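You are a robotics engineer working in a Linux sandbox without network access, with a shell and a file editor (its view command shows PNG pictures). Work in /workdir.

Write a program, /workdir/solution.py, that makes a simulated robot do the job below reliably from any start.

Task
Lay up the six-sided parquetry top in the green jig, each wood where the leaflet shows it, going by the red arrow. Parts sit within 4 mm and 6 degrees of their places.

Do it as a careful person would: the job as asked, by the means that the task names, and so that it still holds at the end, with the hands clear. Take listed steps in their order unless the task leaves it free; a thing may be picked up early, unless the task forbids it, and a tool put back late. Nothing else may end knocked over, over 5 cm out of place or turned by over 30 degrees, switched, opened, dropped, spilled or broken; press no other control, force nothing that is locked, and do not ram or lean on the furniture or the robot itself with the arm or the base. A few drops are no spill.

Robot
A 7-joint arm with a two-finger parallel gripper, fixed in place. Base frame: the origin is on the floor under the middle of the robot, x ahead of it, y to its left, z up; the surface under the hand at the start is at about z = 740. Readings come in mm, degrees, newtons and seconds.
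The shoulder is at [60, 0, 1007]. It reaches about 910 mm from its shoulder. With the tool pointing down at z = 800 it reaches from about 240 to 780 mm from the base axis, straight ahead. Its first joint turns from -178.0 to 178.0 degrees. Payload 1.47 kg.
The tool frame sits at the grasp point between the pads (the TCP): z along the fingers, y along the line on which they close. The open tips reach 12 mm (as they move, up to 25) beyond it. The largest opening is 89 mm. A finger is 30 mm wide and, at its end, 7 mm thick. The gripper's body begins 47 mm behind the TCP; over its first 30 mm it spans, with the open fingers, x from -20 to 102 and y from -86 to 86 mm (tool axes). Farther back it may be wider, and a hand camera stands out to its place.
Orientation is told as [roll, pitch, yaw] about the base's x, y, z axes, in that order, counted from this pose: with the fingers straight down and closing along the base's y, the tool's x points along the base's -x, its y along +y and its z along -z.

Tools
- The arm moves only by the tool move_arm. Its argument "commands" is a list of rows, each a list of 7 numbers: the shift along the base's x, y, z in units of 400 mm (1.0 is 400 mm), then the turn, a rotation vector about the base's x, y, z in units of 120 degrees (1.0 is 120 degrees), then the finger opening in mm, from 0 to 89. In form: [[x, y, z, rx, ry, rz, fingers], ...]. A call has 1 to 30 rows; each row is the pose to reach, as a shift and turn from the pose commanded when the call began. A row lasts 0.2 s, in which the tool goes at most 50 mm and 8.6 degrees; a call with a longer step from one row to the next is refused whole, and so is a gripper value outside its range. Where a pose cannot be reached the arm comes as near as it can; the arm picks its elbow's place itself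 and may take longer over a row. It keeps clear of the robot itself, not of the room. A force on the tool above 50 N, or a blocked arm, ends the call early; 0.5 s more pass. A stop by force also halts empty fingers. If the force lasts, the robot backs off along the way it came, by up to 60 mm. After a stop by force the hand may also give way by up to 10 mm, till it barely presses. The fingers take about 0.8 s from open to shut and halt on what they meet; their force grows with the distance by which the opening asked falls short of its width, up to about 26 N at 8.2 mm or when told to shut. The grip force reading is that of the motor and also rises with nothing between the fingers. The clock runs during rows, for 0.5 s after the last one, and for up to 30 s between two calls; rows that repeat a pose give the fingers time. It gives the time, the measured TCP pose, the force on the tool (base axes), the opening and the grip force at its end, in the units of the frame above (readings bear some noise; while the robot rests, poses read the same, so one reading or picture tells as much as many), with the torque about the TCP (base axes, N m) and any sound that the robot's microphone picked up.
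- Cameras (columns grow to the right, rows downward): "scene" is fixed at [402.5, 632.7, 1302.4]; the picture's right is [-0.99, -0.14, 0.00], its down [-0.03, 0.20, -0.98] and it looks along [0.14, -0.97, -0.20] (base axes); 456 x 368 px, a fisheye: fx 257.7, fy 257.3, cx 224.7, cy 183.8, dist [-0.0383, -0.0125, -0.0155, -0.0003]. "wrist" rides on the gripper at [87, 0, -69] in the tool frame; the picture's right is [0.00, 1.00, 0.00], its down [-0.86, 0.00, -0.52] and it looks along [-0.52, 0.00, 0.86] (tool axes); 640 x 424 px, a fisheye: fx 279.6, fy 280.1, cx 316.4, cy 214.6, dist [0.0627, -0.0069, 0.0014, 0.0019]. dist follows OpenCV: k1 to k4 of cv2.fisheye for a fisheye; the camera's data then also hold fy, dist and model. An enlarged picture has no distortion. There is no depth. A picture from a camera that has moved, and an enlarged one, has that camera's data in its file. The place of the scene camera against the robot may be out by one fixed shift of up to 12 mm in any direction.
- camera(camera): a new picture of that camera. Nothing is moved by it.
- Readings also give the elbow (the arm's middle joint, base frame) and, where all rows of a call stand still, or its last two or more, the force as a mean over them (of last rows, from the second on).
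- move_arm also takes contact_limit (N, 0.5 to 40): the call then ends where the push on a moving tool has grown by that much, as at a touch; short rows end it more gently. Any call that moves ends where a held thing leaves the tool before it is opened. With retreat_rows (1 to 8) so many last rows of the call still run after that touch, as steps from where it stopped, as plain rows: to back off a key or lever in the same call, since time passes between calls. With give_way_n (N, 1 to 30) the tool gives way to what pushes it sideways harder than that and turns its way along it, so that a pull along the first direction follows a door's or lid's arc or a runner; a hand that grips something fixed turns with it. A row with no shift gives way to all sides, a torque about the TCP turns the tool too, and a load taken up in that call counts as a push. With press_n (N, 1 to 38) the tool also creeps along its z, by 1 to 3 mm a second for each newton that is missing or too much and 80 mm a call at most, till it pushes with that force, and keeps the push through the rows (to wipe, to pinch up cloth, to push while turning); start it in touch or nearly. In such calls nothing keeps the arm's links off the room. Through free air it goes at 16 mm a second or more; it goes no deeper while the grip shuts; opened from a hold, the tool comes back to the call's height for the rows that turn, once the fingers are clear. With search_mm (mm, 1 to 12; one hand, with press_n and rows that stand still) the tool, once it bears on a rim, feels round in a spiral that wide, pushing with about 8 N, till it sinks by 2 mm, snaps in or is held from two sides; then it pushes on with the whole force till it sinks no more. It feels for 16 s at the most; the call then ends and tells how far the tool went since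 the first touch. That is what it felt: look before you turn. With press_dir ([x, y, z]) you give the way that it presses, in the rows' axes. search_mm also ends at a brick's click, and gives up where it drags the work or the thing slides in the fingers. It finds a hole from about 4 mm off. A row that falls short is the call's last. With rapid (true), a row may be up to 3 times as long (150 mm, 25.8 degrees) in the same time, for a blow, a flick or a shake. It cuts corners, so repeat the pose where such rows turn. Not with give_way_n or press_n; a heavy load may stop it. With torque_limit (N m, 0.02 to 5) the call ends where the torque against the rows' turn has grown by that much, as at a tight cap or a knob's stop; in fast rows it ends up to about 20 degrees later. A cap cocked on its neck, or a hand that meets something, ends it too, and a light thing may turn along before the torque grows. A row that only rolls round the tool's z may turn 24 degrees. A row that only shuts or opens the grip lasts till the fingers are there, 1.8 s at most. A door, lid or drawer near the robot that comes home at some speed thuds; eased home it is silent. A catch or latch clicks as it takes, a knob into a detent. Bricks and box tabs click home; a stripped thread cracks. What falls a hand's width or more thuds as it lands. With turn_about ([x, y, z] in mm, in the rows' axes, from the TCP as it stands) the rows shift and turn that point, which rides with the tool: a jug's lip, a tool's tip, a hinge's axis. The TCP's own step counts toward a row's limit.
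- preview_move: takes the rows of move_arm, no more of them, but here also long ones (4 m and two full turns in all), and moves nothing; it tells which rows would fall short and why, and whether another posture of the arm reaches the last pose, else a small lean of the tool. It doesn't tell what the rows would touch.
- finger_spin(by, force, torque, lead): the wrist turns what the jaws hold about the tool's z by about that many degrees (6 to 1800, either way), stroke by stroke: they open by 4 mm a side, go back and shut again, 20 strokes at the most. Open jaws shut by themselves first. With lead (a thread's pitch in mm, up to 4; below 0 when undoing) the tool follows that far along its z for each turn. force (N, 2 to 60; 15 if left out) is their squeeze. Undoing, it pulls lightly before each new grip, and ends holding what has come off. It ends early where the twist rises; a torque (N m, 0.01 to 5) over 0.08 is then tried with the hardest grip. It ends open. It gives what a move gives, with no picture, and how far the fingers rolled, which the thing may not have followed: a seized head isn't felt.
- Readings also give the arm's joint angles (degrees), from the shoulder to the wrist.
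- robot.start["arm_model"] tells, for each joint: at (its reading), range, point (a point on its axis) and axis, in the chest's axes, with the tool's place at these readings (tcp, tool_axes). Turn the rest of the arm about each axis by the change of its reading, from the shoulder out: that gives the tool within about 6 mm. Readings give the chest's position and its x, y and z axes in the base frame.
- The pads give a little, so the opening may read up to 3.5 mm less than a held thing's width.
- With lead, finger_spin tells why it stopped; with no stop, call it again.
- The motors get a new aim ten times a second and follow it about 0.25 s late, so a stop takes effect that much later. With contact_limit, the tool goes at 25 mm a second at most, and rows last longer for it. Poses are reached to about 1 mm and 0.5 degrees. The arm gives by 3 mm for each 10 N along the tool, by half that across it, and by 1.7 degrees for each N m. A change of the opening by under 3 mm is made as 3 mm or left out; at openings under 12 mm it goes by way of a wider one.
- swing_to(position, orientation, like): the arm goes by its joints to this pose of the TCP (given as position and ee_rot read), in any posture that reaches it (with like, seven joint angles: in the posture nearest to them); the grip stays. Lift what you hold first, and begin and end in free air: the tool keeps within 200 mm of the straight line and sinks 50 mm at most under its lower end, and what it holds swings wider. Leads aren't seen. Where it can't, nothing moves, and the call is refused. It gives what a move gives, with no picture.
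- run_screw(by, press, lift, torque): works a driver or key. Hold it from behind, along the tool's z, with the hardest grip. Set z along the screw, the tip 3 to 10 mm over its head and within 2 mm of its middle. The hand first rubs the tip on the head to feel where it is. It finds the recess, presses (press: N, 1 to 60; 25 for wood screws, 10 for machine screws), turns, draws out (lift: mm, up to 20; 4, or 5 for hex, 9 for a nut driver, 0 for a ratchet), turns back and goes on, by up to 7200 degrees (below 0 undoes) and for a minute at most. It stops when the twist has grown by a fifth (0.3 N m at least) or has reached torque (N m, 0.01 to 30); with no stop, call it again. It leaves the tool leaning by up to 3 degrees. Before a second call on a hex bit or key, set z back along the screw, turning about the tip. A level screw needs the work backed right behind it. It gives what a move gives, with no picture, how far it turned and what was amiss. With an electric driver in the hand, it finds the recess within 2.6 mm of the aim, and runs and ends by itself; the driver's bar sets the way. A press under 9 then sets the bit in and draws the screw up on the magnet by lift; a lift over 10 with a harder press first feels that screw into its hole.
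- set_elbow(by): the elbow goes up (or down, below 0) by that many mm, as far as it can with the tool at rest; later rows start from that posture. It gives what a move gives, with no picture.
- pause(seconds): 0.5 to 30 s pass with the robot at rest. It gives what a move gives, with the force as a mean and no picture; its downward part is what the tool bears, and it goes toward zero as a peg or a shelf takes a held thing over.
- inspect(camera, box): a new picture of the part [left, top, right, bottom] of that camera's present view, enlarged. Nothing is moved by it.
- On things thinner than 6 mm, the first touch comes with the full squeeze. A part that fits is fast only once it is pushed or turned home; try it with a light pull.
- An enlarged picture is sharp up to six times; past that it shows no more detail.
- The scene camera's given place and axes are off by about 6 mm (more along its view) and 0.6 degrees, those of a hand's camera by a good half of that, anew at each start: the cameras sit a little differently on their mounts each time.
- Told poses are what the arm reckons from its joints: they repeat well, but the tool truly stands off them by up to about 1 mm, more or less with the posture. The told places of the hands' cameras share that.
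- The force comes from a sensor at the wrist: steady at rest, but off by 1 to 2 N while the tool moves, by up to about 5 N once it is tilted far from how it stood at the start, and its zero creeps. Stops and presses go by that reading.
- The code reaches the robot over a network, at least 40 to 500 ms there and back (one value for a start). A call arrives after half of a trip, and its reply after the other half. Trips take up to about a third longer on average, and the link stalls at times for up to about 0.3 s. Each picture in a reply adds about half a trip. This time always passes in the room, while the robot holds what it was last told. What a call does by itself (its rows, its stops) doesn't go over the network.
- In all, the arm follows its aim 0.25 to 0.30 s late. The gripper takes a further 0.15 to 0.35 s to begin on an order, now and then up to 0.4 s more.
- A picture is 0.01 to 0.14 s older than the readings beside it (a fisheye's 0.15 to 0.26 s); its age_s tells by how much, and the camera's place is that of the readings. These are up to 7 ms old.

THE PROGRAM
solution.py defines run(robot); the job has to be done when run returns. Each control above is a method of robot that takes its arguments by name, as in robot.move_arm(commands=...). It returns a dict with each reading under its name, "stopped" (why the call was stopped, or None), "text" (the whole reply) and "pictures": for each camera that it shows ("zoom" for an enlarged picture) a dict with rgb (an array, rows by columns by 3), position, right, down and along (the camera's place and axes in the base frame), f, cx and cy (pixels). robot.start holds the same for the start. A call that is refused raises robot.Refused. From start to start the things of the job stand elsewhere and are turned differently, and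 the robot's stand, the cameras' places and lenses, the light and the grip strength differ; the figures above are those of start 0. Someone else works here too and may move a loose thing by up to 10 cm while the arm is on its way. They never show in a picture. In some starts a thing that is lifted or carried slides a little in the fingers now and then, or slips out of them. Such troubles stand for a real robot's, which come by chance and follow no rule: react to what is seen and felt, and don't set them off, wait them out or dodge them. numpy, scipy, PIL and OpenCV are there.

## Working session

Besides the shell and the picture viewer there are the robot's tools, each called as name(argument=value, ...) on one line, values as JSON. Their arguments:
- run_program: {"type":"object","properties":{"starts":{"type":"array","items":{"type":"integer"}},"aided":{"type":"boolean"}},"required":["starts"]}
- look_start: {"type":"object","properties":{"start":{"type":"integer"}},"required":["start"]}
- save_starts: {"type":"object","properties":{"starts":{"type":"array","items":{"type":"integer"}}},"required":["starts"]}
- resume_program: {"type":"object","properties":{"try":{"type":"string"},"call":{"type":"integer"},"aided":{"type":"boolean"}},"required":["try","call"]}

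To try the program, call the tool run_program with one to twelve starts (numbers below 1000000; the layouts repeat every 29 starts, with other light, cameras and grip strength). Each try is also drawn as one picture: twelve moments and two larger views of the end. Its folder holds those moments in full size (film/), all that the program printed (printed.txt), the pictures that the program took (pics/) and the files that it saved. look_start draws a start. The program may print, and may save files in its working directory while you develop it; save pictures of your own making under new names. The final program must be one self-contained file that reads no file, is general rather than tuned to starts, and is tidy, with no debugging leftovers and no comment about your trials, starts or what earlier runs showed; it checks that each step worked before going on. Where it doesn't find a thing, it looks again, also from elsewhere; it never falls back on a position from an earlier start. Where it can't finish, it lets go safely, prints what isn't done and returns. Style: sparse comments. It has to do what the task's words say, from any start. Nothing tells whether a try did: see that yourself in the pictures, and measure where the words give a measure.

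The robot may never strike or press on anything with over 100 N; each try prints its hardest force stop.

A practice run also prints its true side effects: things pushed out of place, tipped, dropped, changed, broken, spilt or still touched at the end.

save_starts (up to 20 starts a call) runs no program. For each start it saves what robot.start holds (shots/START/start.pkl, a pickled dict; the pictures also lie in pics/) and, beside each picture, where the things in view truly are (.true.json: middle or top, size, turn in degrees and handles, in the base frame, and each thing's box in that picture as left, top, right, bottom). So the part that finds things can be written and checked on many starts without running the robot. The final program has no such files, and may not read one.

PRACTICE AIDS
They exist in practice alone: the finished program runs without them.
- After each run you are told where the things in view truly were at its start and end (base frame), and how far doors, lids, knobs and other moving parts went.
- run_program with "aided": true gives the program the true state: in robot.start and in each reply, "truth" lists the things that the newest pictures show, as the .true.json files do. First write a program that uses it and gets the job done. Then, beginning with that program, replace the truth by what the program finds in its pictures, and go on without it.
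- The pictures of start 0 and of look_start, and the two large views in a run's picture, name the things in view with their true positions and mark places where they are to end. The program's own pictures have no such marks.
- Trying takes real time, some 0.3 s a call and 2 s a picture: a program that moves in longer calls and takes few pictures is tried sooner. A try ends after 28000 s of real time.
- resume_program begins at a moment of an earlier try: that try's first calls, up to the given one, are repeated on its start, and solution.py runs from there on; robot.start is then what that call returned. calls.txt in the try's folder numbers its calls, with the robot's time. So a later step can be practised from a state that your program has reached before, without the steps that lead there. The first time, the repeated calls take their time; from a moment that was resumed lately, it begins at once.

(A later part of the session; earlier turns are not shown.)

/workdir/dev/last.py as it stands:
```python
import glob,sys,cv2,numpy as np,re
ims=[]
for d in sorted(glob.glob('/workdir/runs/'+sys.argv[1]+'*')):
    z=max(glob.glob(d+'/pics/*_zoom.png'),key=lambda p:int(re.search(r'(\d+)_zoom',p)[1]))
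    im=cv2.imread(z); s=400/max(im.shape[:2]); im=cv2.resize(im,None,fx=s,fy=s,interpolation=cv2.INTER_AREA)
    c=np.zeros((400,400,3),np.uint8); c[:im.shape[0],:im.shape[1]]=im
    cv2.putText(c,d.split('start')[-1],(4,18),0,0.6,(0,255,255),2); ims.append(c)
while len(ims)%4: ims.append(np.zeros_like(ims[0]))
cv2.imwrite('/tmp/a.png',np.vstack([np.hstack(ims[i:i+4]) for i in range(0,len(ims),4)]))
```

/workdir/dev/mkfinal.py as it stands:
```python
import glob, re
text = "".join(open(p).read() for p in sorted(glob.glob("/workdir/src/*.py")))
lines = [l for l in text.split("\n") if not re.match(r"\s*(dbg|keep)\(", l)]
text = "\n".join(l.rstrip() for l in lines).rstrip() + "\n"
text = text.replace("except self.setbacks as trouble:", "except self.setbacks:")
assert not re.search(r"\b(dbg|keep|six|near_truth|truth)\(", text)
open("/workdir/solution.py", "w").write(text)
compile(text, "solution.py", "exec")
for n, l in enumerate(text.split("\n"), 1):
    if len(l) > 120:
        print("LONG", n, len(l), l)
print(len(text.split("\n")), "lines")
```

```bash
cd /workdir && grep -E "FACE False|CHAOS|TROUBLE|PLUCK|STRAY|GONE|END" runs/032*/log.txt | cut -c10-200; cat runs/032*/printed.txt; grep -h "FACE True" runs/032*/log.txt | awk '{print $5}' | sort -n | head -5; python3 dev/last.py 032
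```

```text
start59/log.txt:#97 CHAOS 1 2
start59/log.txt:#97 TROUBLE a part slipped out of the fingers
start59/log.txt:#104 STRAY strip 0.8 [479.88, -29.11, 758.18] yaw 7.48 tilt 0.45 true ([480.0, -29.0, 759.0], 8.0, 0)
start59/log.txt:#210 CHAOS 10 12
start59/log.txt:#210 TROUBLE a part slipped out of the fingers
start59/log.txt:#217 STRAY strip 0.74 [475.66, 139.61, 757.89] yaw -179.6 tilt 1.76 true ([476.0, 140.0, 759.0], -180.0, 0)
start59/log.txt:#268 TROUBLE the grip missed
start59/log.txt:#275 STRAY strip 0.75 [669.87, -69.32, 748.89] yaw -129.74 tilt 0.64 true ([670.0, -70.0, 750.0], -130.0, 0)
start59/log.txt:#286 CHAOS 10 11
start59/log.txt:#286 TROUBLE a part slipped out of the fingers
start59/log.txt:#293 STRAY strip 0.87 [422.99, 80.54, 762.73] yaw 59.84 tilt 65.13 true ([423.0, 80.0, 762.0], -120.0, 115)
start59/log.txt:#410 CHAOS 7 10
start59/log.txt:#410 TROUBLE a part slipped out of the fingers
start59/log.txt:#417 STRAY strip 0.87 [455.98, 100.22, 768.48] yaw -152.96 tilt 21.79 true ([456.0, 100.0, 769.0], -153.0, 20)
start59/log.txt:#784 END real 1036.61 cpu 89.4
start64/log.txt:#62 TROUBLE a part slipped out of the fingers
start64/log.txt:#69 STRAY strip 0.86 [565.54, 265.1, 762.37] yaw -26.87 tilt 15.04 true ([566.0, 265.0, 763.0], 153.0, 166)
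start64/log.txt:#86 FACE False True 0.5 ([640.0, 20.0, 750.0], -148.0, 180)
start64/log.txt:#94 CHAOS 21 27
start64/log.txt:#94 TROUBLE a part slipped out of the fingers
start64/log.txt:#101 STRAY strip 0.82 [337.82, 473.2, 750.43] yaw 9.13 tilt 89.27 true ([339.0, 473.0, 751.0], 9.0, 90)
start64/log.txt:#199 CHAOS 5 12
start64/log.txt:#199 TROUBLE a part slipped out of the fingers
start64/log.txt:#206 STRAY strip 0.86 [350.94, 449.76, 751.32] yaw 86.82 tilt 89.83 true ([352.0, 450.0, 751.0], -93.0, 90)
start64/log.txt:#304 TROUBLE a part slipped out of the fingers
start64/log.txt:#311 STRAY strip 0.77 [372.82, 560.96, 750.89] yaw -160.2 tilt 89.25 true ([373.0, 561.0, 751.0], -161.0, 90)
start64/log.txt:#321 CHAOS 8 9
start64/log.txt:#321 TROUBLE a part slipped out of the fingers
start64/log.txt:#328 STRAY strip 0.8 [255.61, 581.59, 748.32] yaw -141.31 tilt 0.5 true ([257.0, 582.0, 750.0], -141.0, 0)
start64/log.txt:#549 TROUBLE a part slipped out of the fingers
start64/log.txt:#556 STRAY cherry 0.82 [442.69, 337.23, 768.53] yaw -95.77 tilt 53.07 true ([443.0, 337.0, 770.0], 84.0, 52)
start64/log.txt:#739 END real 884.82 cpu 104.24
start66/log.txt:#114 CHAOS 13 15
start66/log.txt:#114 TROUBLE a part slipped out of the fingers
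start66/log.txt:#121 STRAY strip 0.8 [503.75, 338.42, 766.67] yaw -19.75 tilt 85.39 true ([505.0, 338.0, 767.0], 160.0, 96)
start66/log.txt:#144 STRAY strip 0.83 [615.18, 115.98, 750.52] yaw 67.28 tilt 89.17 true ([616.0, 115.0, 751.0], -113.0, 90)
start66/log.txt:#166 CHAOS 6 13
start66/log.txt:#166 TROUBLE a part slipped out of the fingers
start66/log.txt:#173 STRAY strip 0.79 [502.65, 202.18, 749.01] yaw -126.64 tilt 87.0 true ([503.0, 202.0, 751.0], -127.0, 90)
start66/log.txt:#218 CHAOS 2 3
start66/log.txt:#218 TROUBLE a part slipped out of the fingers
start66/log.txt:#225 STRAY strip 0.75 [58.08, 696.24, 748.42] yaw 112.54 tilt 2.78 true ([59.0, 696.0, 750.0], 113.0, 0)
start66/log.txt:#592 END real 772.12 cpu 83.73
start73/log.txt:#49 CHAOS 2 4
start73/log.txt:#49 TROUBLE a part slipped out of the fingers
start73/log.txt:#56 STRAY strip 0.91 [400.23, -92.01, 759.36] yaw -59.97 tilt 0.85 true ([400.0, -93.0, 759.0], -60.0, 0)
start73/log.txt:#112 CHAOS 7 14
start73/log.txt:#112 TROUBLE a part slipped out of the fingers
start73/log.txt:#119 STRAY strip 0.74 [523.24, -210.51, 751.5] yaw 166.5 tilt 88.63 true ([523.0, -211.0, 751.0], -13.0, 90)
start73/log.txt:#163 CHAOS 7 12
start73/log.txt:#163 TROUBLE a part slipped out of the fingers
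start73/log.txt:#170 STRAY strip 0.83 [477.55, -6.26, 760.01] yaw -5.2 tilt 0.94 true ([478.0, -7.0, 759.0], -5.0, 0)
start73/log.txt:#223 CHAOS 9 12
start73/log.txt:#223 TROUBLE a part slipped out of the fingers
start73/log.txt:#230 STRAY strip 0.78 [476.47, -82.21, 759.49] yaw -0.27 tilt 2.56 true ([477.0, -83.0, 759.0], -1.0, 0)
start73/log.txt:#256 TROUBLE a part slipped out of the fingers
start73/log.txt:#263 STRAY strip 0.77 [481.99, 140.76, 752.32] yaw 20.96 tilt 2.24 true ([481.0, 141.0, 750.0], 21.0, 0)
start73/log.txt:#278 CHAOS 0 4
start73/log.txt:#278 TROUBLE a part slipped out of the fingers
start73/log.txt:#285 STRAY strip 0.83 [474.87, -138.31, 758.91] yaw 0.84 tilt 1.85 true ([475.0, -139.0, 759.0], 1.0, 0)
start73/log.txt:#331 CHAOS 2 13
start73/log.txt:#331 TROUBLE a part slipped out of the fingers
start73/log.txt:#338 STRAY strip 0.79 [647.78, 244.09, 771.48] yaw 128.79 tilt 0.55 true ([648.0, 244.0, 770.0], 129.0, 0)
start73/log.txt:#389 CHAOS 0 4
start73/log.txt:#389 TROUBLE a part slipped out of the fingers
start73/log.txt:#396 STRAY strip 0.77 [473.93, 36.4, 761.78] yaw 179.79 tilt 1.66 true ([473.0, 36.0, 759.0], 180.0, 0)
start73/log.txt:#714 END real 847.37 cpu 100.71
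0.8999999761581421
0.9100000262260437
0.9200000166893005
0.9300000071525574
0.9300000071525574
```

View /tmp/a.png

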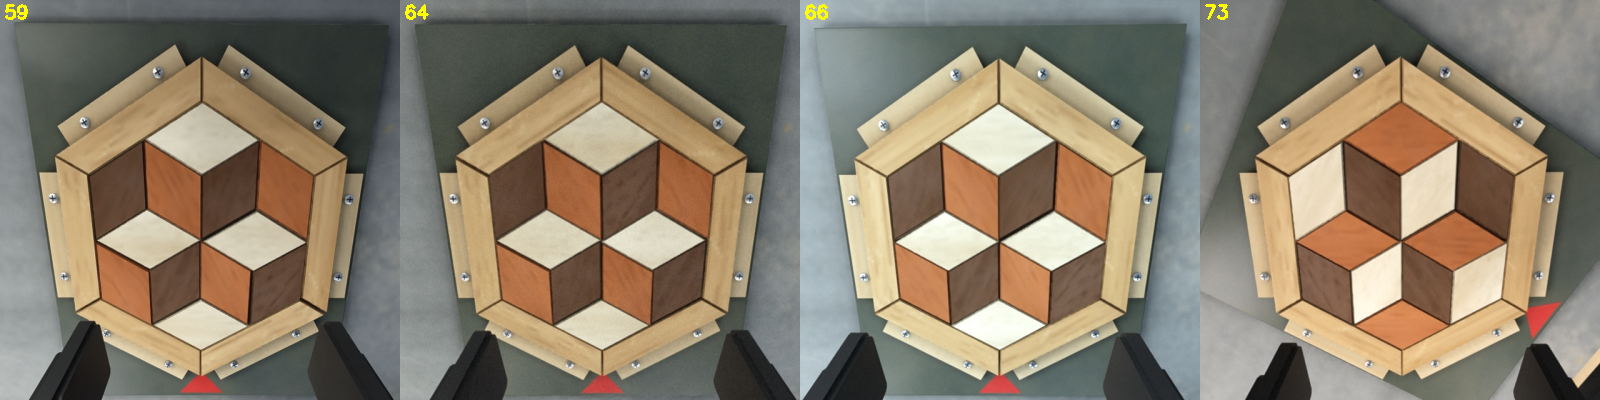

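```bash
cd /workdir && python3 dev/mkfinal.py && (python3 -m pyflakes solution.py 2>&1 || true) && python3 - <<'E'
import ast,re,collections
s=open('/workdir/solution.py').read()
t=ast.parse(s)
names=set()
for n in ast.walk(t):
    if isinstance(n,(ast.FunctionDef,ast.ClassDef)): names.add(n.name)
    if isinstance(n,(ast.Import,ast.ImportFrom)):
        for a in n.names: names.add((a.asname or a.name))
    if isinstance(n,ast.Name) and isinstance(n.ctx,ast.Store): names.add(n.id)
    if isinstance(n,ast.Attribute) and isinstance(n.ctx,ast.Store): names.add(n.attr)
    if isinstance(n,ast.arg): names.add(n.arg)
c=collections.Counter(re.findall(r'\w+',s))
print([n for n in names if c[n]<2])
# unused locals per function
for f in ast.walk(t):
    if isinstance(f,ast.FunctionDef):
        st={n.id for n in ast.walk(f) if isinstance(n,ast.Name) and isinstance(n.ctx,ast.Store)}|{a.arg for a in f.args.args}
        ld={n.id for n in ast.walk(f) if isinstance(n,ast.Name) and isinstance(n.ctx,ast.Load)}
        u=st-ld-{'_','self'}
        if u: print(f.name,u)
E
grep -n "#" solution.py | grep -v -- "-----"; grep -n "print\|open(" solution.py
```

```text
1872 lines
python3.13: No module named pyflakes
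['run']
22:# The jig's frame: origin in the middle of the board's top, x the way the arrow points.
144:        # The told axes are finer than the tool's; the place is tied to the TCP, as the fingers are.
503:        # A side's lower edge is often lost in its shadow, and its upper edge may be lit like the face.
769:# The leaflet's frame: origin in the middle of its foot, x into the card. PLAN maps the jig onto its plan view.
822:    # Two triangles make one lozenge where no joint is drawn between them.
949:            # Rows count from the commanded pose, which is never told: the readings in free air track it.
1295:            # Down on the bare table there is little else that could pass for a part.
1312:        # A strip rolls about its length, so the way it pointed in the hand tells its top when it stands on edge.
1338:        # The closed border shows the middle better than the fences, which lie lower.
1354:# The hand comes down against `up` to `start`, grips `across` (or only pushes, if None) and goes to `end`.
1570:            # Pushed near its end, a strip only swings round.
1747:        # Drawn back level, the upper finger tips a leaning part over.
1779:            # Barely opened, the pads guide the part down.
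1828:            # A stray that offers no move may have been seen wrongly.
775:    """Roughly how light the plan view is printed at these points of the jig."""
1871:        print(f"Stopped because {trouble}. Not laid: {undone}.")
```

```bash
cd /workdir && cat src/10_view.py src/20_jig.py src/40_leaflet.py src/35_strays.py
```

```text
# ---------------------------------------------------------------- pictures

def camera_pose(picture):
    pose = frame(picture["position"])
    axes = np.column_stack([picture["right"], picture["down"], picture["along"]])
    pose[:3, :3] = Rotation.from_matrix(axes).as_matrix()
    return pose


class View:
    """A wrist picture, corrected for the error of the camera's mount and for its colour cast."""

    def __init__(self, picture, tool, width, on_tool, mount, cast=1.0):
        self.rgb = np.float32(np.asarray(picture["rgb"]) / cast)
        self.focal = np.array([picture["f"], picture.get("fy", picture["f"])])
        self.centre = np.array([picture["cx"], picture["cy"]])
        self.fisheye = picture["dist"] if picture.get("model") == "fisheye" else None
        # The told axes are finer than the tool's; the place is tied to the TCP, as the fingers are.
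        self.told = camera_pose(picture)
        self.told[:3, 3] = tool[:3, 3] - self.told[:3, :3] @ inverse(on_tool)[:3, 3]
        self.pose = self.told @ mount
        self.tool, self.width = tool, width

    @property
    def eye(self):
        return self.pose[:3, 3]

    def project(self, points):
        local = (points - self.eye) @ self.pose[:3, :3]
        flat = local[..., :2] / np.maximum(local[..., 2:], 1e-3)
        if self.fisheye is not None:
            radius = np.linalg.norm(flat, axis=-1, keepdims=True) + 1e-9
            angle = np.arctan(radius)
            flat = flat * angle * np.polyval([*self.fisheye[::-1], 1.0], angle ** 2) / radius
        return flat * self.focal + self.centre

    def frames(self, points):
        pixels = self.project(points)
        size = np.array(self.rgb.shape[1::-1])
        inside = ((pixels > 3) & (pixels < size - 4)).all(-1)
        if self.fisheye is not None:
            inside &= np.linalg.norm(pixels - self.centre, axis=-1) < 0.5 * size[0]
        return inside

    def shows(self, points):
        """Which points lie in the picture and are not behind the hand."""
        seen = self.frames(points)
        to_tool = inverse(self.tool)
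        eye, local = apply(to_tool, self.eye), apply(to_tool, points)
        for x in (18.0, 0.0, -18.0):
            share = (eye[0] - x) / np.maximum(eye[0] - local[..., 0], 1e-3)
            out = np.abs(eye[1] + share * (local[..., 1] - eye[1])) - self.width / 2
            back = tip_reach(self.width) - eye[2] - share * (local[..., 2] - eye[2])
            finger = (back > -2.5) & (out > -1.5) & (out < 11 + 0.25 * back)
            links = (back > 34) & (out > -1.5 - 1.2 * (back - 34)) & (out < 50 + 0.3 * back)
            seen &= ~((share < 1) & (finger | links | (back > 56)))
        return seen

    def colours(self, points):
        return sample(self.rgb, self.project(points))


def sample(image, pixels):
    flat = np.clip(pixels, -9, 9999).reshape(-1, 2).astype(np.float32)
    padded = np.resize(flat, (len(flat) // 512 + 1, 512, 2))
    values = cv2.remap(image, padded, None, cv2.INTER_LINEAR, borderMode=cv2.BORDER_REPLICATE)
    return values.reshape(-1, *image.shape[2:])[:len(flat)].reshape(pixels.shape[:-1] + image.shape[2:])


def warmth(rgb):
    return np.log((rgb[..., 0] + 12) / (rgb[..., 2] + 12))


def redness(rgb):
    return np.log((rgb[..., 0] + 12) / (rgb[..., 1] + 12))


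def lightness(rgb):
    return np.log(rgb.mean(-1) + 12)


def likeness(rgb, colour):
    """From 0 to 1: how alike the colours are, given that glare washes a hue out."""
    def traits(shade):
        hue_left = np.interp(shade.mean(-1), [130, 200, 240], [1, 0.72, 0.4])
        return warmth(shade) / hue_left / 0.35, redness(shade) / hue_left / 0.16, lightness(shade) / 1.2

    return np.exp(-sum((first - second) ** 2 for first, second in zip(traits(rgb), traits(colour))))


# ---------------------------------------------------------------- the jig

FENCE_ANGLES = range(30, 360, 60)


def on_fence(points, grow):
    return np.any([(abs(points @ unit(angle) - (FENCE_IN + FENCE_OUT) / 2) < (FENCE_OUT - FENCE_IN) / 2 + grow)
                   & (abs(points @ unit(angle + 90)) < FENCE_HALF + grow) for angle in FENCE_ANGLES], axis=0)


def spot_jig(view, table_z):
    """The rough pose of the empty jig, by its ring of fences and its red arrow, or None."""
    span = np.arange(-640, 640, 4.0)
    points = grid(view.eye[0] + span, view.eye[1] + span, table_z + BOARD_THICK + FENCE_HIGH)
    rgb, seen = view.colours(points), view.shows(points)
    pale = lightness(rgb) + 2 * warmth(rgb) - 2 * abs(redness(rgb))
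    ridges = cv2.morphologyEx(pale, cv2.MORPH_TOPHAT, cv2.getStructuringElement(cv2.MORPH_ELLIPSE, (11, 11)))
    ridges = np.clip(ridges / 0.5, 0, 1) * seen
    best = (0.0, None, None)
    for yaw in range(0, 60, 3):
        window = apply(level((0, 0, 0), -yaw), grid(*[np.arange(-144, 145, 4.0)] * 2))
        fences, around = on_fence(window, 0), on_fence(window, 14) & ~on_fence(window, 4)
        match = cv2.filter2D(ridges, -1, fences / fences.sum() - around / around.sum())
        _, score, _, (column, row) = cv2.minMaxLoc(match)
        if score > best[0]:
            best = (score, points[row, column] - (0, 0, FENCE_HIGH), yaw)
    score, place, yaw = best
    if score < 0.4:
        return None
    patch = grid(ARROW_X + np.arange(-12, 13, 2), np.arange(-12, 13, 2))
    poses = [level(place, yaw + 60 * k) for k in range(6)]
    red = []
    for pose in poses:
        rgb = view.colours(apply(pose, patch))
        red.append(np.mean((redness(rgb) > 0.5) & (warmth(rgb) < 1.3 * redness(rgb))))
    return poses[int(np.argmax(red))] if max(red) > 0.1 else None


FENCES = [Solid(apply(level((0, 0, 0), angle),
                      [(x, y, z) for y in (-FENCE_HALF, FENCE_HALF)
                       for x, z in ((FENCE_IN, 0), (FENCE_IN, FENCE_HIGH - FENCE_BEVEL),
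                                    (FENCE_IN + FENCE_BEVEL, FENCE_HIGH), (FENCE_OUT, FENCE_HIGH), (FENCE_OUT, 0))]))
          for angle in FENCE_ANGLES]
BOARD = Solid(list(itertools.product(BOARD_X, (-BOARD_Y, BOARD_Y), (-30, -1))))


def in_sight(view, points, parts=()):
    seen = view.shows(points)
    for part in parts:
        seen &= ~part.hides(view.eye, points)
    return seen


def match_fences(view, jig, reach, parts=()):
    eye = apply(inverse(jig), view.eye)
    points, ways = (np.vstack(column) for column in zip(*(fence.edges(eye, 1) for fence in FENCES)))
    seen = in_sight(view, apply(jig, points), parts)
    return Match(view, jig, points[seen], ways[seen], reach, warm_inside=True)


def calibrate(views, jig):
    """The camera mount's error and the jig's pose that best explain the views, and how well they do."""
    def arrange(x):
        for view in views:
            view.pose = view.told @ frame(x[:3], x[3:6])
        return jig @ level(x[6:9], x[9])

    def errors(x):
        pose = arrange(x)
        return np.concatenate([match.errors(pose) for match in matches])

    x, slack = np.zeros(10), [1, 1, 1, 0.1, 0.1, 0.1, 50, 50, 0.002, 50]
    for count in range(1, len(views) + 1):
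        for reach in (14, 14, 8, 4) + (3, 2) * (count == len(views)):
            matches = [match_fences(view, arrange(x), reach) for view in views[:count]]
            x = improve(errors, np.concatenate([match.weight for match in matches]), x, slack, 1.5 * reach)
    pose = arrange(x)
    return frame(x[:3], x[3:6]), pose, min(match.agreement(pose, 1.5) for match in matches)


# ---------------------------------------------------------------- the leaflet

# The leaflet's frame: origin in the middle of its foot, x into the card. PLAN maps the jig onto its plan view.
LEAFLET = Solid([(x, y, z) for y in (-211, 211) for x, z in ((-2, 0), (164, 288), (200, 288), (200, 0))])
PLAN = frame(turn=(0, -60, 0)) @ frame((70, -126, 0)) @ np.diag([0.355, 0.355, 0.355, 1])


def plan_shades(points):
    """Roughly how light the plan view is printed at these points of the jig."""
    x, y = points[..., 0], points[..., 1]
    out = np.max([points @ unit(angle) for angle in FENCE_ANGLES], axis=0)
    board = (x > BOARD_X[0]) & (x < BOARD_X[1]) & (abs(y) < BOARD_Y)
    return np.select([out < FENCE_IN - STRIP.across, out < FENCE_IN, on_fence(points, 0), board],
                     [0.4, 0.55, 0.6, 0.15], 1.0).astype(np.float32)


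def fit_leaflet(view, guess):
    points = grid(np.arange(-170, 150, 4.0), np.arange(-170, 170, 4.0)).reshape(-1, 3)
    shades = plan_shades(points)

    def pose(x):
        about = frame(PLAN[:3, 3])
        return guess @ about @ level((x[0], x[1], 0), x[2]) @ inverse(about)

    def unlikeness(x):
        return -np.corrcoef(shades, view.colours(apply(pose(x) @ PLAN, points)).mean(-1))[0, 1]

    result = minimize(unlikeness, np.zeros(3), method="Nelder-Mead",
                      options={"initial_simplex": 4 * np.eye(4, 3), "xatol": 0.05})
    return pose(result.x), -result.fun


def spot_leaflet(view, table):
    """The pose of the leaflet, which stands behind the jig, and how alike it looks."""
    card = grid(np.arange(-170, 150, 9.0), np.arange(-720, 720, 9.0))
    pattern = plan_shades(card[abs(card[:, 0, 1]) < 170])
    best = (-1.0, None)
    for away, turn in itertools.product(range(150, 420, 6), range(-24, 25, 8)):
        pose = table @ level((away, PLAN[1, 3], 0), turn) @ frame((0, -PLAN[1, 3], 0))
        shown = view.colours(apply(pose @ PLAN, card)).mean(-1)
        match = cv2.matchTemplate(shown, pattern, cv2.TM_CCOEFF_NORMED).ravel()
        if match.max() > best[0]:
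            best = (match.max(), pose @ frame((0, PLAN[1, 1] * card[match.argmax() + len(pattern) // 2, 0, 1], 0)))
    return fit_leaflet(view, best[1])


def read_plan(view, leaflet):
    """The twelve lozenges that the plan view shows, as parts in the jig's frame, or None."""
    def colours(points):
        return view.colours(apply(leaflet @ PLAN, points))

    radius = PITCH / math.sqrt(3)
    knots = [PITCH * (i * unit(0) + j * unit(60)) for i in range(-3, 3) for j in range(-3, 3)]
    triangles = [[middle for middle in (knot + k * radius * unit(30) for knot in knots)
                  if max(middle @ unit(angle) for angle in FENCE_ANGLES) < 1.7 * PITCH] for k in (1, 2)]
    # Two triangles make one lozenge where no joint is drawn between them.
    joints = np.array([[np.ptp(colours(spread(a, b, 1.0)), axis=0).sum() if np.linalg.norm(a - b) < 1.1 * radius
                        else 1e6 for b in triangles[1]] for a in triangles[0]])
    pairs = [(triangles[0][i], triangles[1][j]) for i, j in zip(*linear_sum_assignment(joints))]
    light = [lightness(np.median(colours(spread(a, b, 1.0)), axis=0)) for a, b in pairs]
    order = np.argsort(light)[::-1]
    if min(light[order[k - 1]] - light[order[k]] for k in (4, 8)) < 0.04:
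        return None
    return [Part(WOODS[rank // 4], level((a + b) / 2 + (0, 0, THICK / 2), heading(b - a)))
            for rank, (a, b) in enumerate(pairs[k] for k in order)]


def paper_cast(view, leaflet):
    """The camera's colour cast, from the white paper beside the plan view."""
    points = grid(np.arange(-120, 120, 5.0), (-150, -140, 140, 150)).reshape(-1, 3)
    paper = np.median(view.colours(apply(leaflet @ PLAN, points)), axis=0)
    return paper / paper.mean()


def border_plan():
    middle = FENCE_IN - 0.4 - STRIP.across / 2
    return [Part("strip", level(middle * unit(angle) + (0, 0, THICK / 2), angle + 90)) for angle in FENCE_ANGLES]


# ---------------------------------------------------------------- parts that have fallen

class Sighting:
    """A picture made ready to judge many poses of a part at once."""

    def __init__(self, view, colour, parts):
        self.view = view
        smooth = cv2.GaussianBlur(view.rgb, (0, 0), 1.2)
        dx, dy = cv2.Sobel(smooth, -1, 1, 0), cv2.Sobel(smooth, -1, 0, 1)
        edges = cv2.Canny(np.int16(dx), np.int16(dy), 14, 30, L2gradient=True) > 0
        runs = 90 + np.degrees(np.arctan2(2 * (dx * dy).sum(2), (dx * dx - dy * dy).sum(2))) / 2
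        blanks = [np.uint8(~edges | (abs(wrap(runs - way, 180)) > 16)) for way in range(0, 180, 15)]
        self.gaps = np.array([cv2.distanceTransform(blank, cv2.DIST_L2, 3) for blank in blanks])
        self.wood = likeness(smooth, colour)
        self.cover = np.zeros(edges.shape, np.float32)
        for part in parts:
            top = apply(part.pose, part.shape.ring(0, THICK / 2))
            cv2.fillConvexPoly(self.cover, np.int32(view.project(top).clip(-9999, 9999)), top[:, 2].min() - 3)

    def cells(self, pixels):
        cells = (pixels + 0.5).clip(0, np.array(self.cover.shape[::-1]) - 1).astype(int)
        return cells[..., 1], cells[..., 0]

    def edges(self, solid, facing, turns, places, within):
        """For each pose and edge point: its weight, its pixel and how well it shows."""
        view, some = self.view, slice(1, None, 3)
        arms, ways = (rows[some] @ turns.transpose(0, 2, 1) for rows in (solid.points, solid.ways))
        points = places[:, None] + arms
        eye = np.einsum("nij,ni->nj", turns, view.eye - places)
        weights = np.isin((solid.above(eye) > 0)[:, solid.sides[some]].sum(-1), facing) / np.sqrt(solid.lengths[some])
        pixels = view.project(points)
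        step = view.project(points + ways) - pixels
        way = np.rint(np.degrees(np.arctan2(step[..., 1], step[..., 0])) / 15).astype(int) % 12
        cells = self.cells(pixels)
        gaps = self.gaps[(way, *cells)] * np.linalg.norm(eye, axis=1, keepdims=True) / view.focal[0]
        return weights, pixels, np.where(points[..., 2] < self.cover[cells], 0.5, 1 / (1 + (gaps / within) ** 2))

    def judge(self, shape, turns, places, within):
        """From 0 to 1 for each pose: how well its edges and its colour show."""
        models = [(shape.sharp, (1, 2))] if within > 1.8 else [(shape.solid, 1), (shape.sharp, 2)]
        weights, pixels, shown = map(np.hstack, zip(*(self.edges(*model, turns, places, within) for model in models)))
        middle = self.view.project(places)[:, None]
        wood = self.wood[self.cells(middle + 0.7 * (pixels - middle))].mean(1)
        return np.average(shown, 1, weights) * np.minimum(0.3 + wood, 1)


def find_stray(views, kind, colour, middle, radius, parts, height_at, random):
    """The part of this kind that lies anyhow round middle, on a scene whose height height_at gives."""
    shape = shape_of(kind)
    sightings = [Sighting(view, colour, parts) for view in views]
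    span = np.arange(-radius - 80, radius + 80, 2.0)
    heights = np.float32(height_at(grid(middle[0] + span, middle[1] + span)))

    def sunk(turns, places):
        core = places[:, None] + 0.85 * shape.sharp.points[::3] @ turns.transpose(0, 2, 1)
        return sample(heights, (core[..., :2] - middle[:2] - span[0]) / 2) - core[..., 2]

    def judge(turns, places, within):
        shown = np.mean([sighting.judge(shape, turns, places, within) for sighting in sightings], axis=0)
        return shown - sunk(turns, places).clip(0, 8).mean(1) / 10

    def guesses(count):
        places = middle + random.uniform(-radius, radius, (4 * count, 3)) * (1, 1, 0)
        wood = np.mean([each.wood[each.cells(each.view.project(places))] for each in sightings], axis=0)
        places = places[random.choice(len(places), count, p=(wood ** 3 + 1e-9) / (wood ** 3 + 1e-9).sum())]
        leans = random.normal(size=(count, 3)) * random.choice([0, 0, 10, 20, 30, 70], (count, 1))
        leans[::12] = (90, 0, 0) if kind == "strip" else 90 * unit(30)
        turns = (Rotation.from_euler("z", random.uniform(0, 360, (count, 1)), degrees=True)
                 * Rotation.from_rotvec(leans * random.choice([-1, 1], (count, 1)), degrees=True)).as_matrix()
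        places[:, 2] += sunk(turns, places).max(1) + 1.5
        return turns, places, judge(turns, places, 4)

    def refine(turns, places, within, rounds):
        scores = judge(turns, places, within)
        for _ in range(rounds):
            steps = within * random.normal(size=(len(places), 6)) * random.uniform(0.1, 1.2, (len(places), 1))
            new_turns = Rotation.from_rotvec(2.5 * steps[:, 3:], degrees=True).as_matrix() @ turns
            new_places = places + steps[:, :3]
            new_scores = judge(new_turns, new_places, within)
            better = new_scores > scores
            turns[better], places[better], scores[better] = new_turns[better], new_places[better], new_scores[better]
        return turns, places, scores

    turns, places, scores = map(np.concatenate, zip(*(guesses(3000) for _ in range(12))))
    for count, rolls, within, rounds in ((1500, 1, 4, 12), (600, 1, 3, 25), (150, 1, 2, 40),
                                         (5, 12, 1.6, 70), (12, 1, 1, 150)):
        best = np.argsort(-scores)[:count]
        rolled = turns[best, None] @ [frame(turn=(360 * k / rolls, 0, 0))[:3, :3] for k in range(rolls)]
        turns, places, scores = refine(rolled.reshape(-1, 3, 3), places[best].repeat(rolls, 0), within, rounds)
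    pose = frame(places[scores.argmax()])
    pose[:3, :3] = turns[scores.argmax()]
    return Part(kind, pose if pose[2, 2] > 0 else pose @ frame(turn=(0, 180, 0)), scores.max())
```

```bash
cd /workdir && cp solution.py dev/final_v4.py && rm -rf src_bak_final4 && cp -r src src_bak_final4 && md5sum solution.py && ls runs | sed 's/.*start//' | sort -un | tr '\n' ' '
```

```text
e5a20ba17ffd9beef614eddb5ce558b6  solution.py
0 1 2 3 4 5 6 7 8 9 10 11 13 14 16 19 20 21 25 58 59 60 61 62 63 64 65 66 70 71 72 73 74 75 76 77 79 80 81 82 83 84 85 86 87 88 89 90 92 95 97 100 103 104 108 110 114 2900 2901 2902 2903 2904 2905 2906 2907 2908 2909 2910 2911 2912 2913 2914 2915 2916 2917 2918 2919 2920 2921 2922 2923 2924 2925 2926 2927 2928 2929 2930 2931 2932 2933 2934 2935 2936 2937 2938 2939 2940 2941 2942 2943 2944 2945 2946 2947 2948 2949 2950 2951 2952 2953 2954 2955 2956 2957 2965 2976 
```

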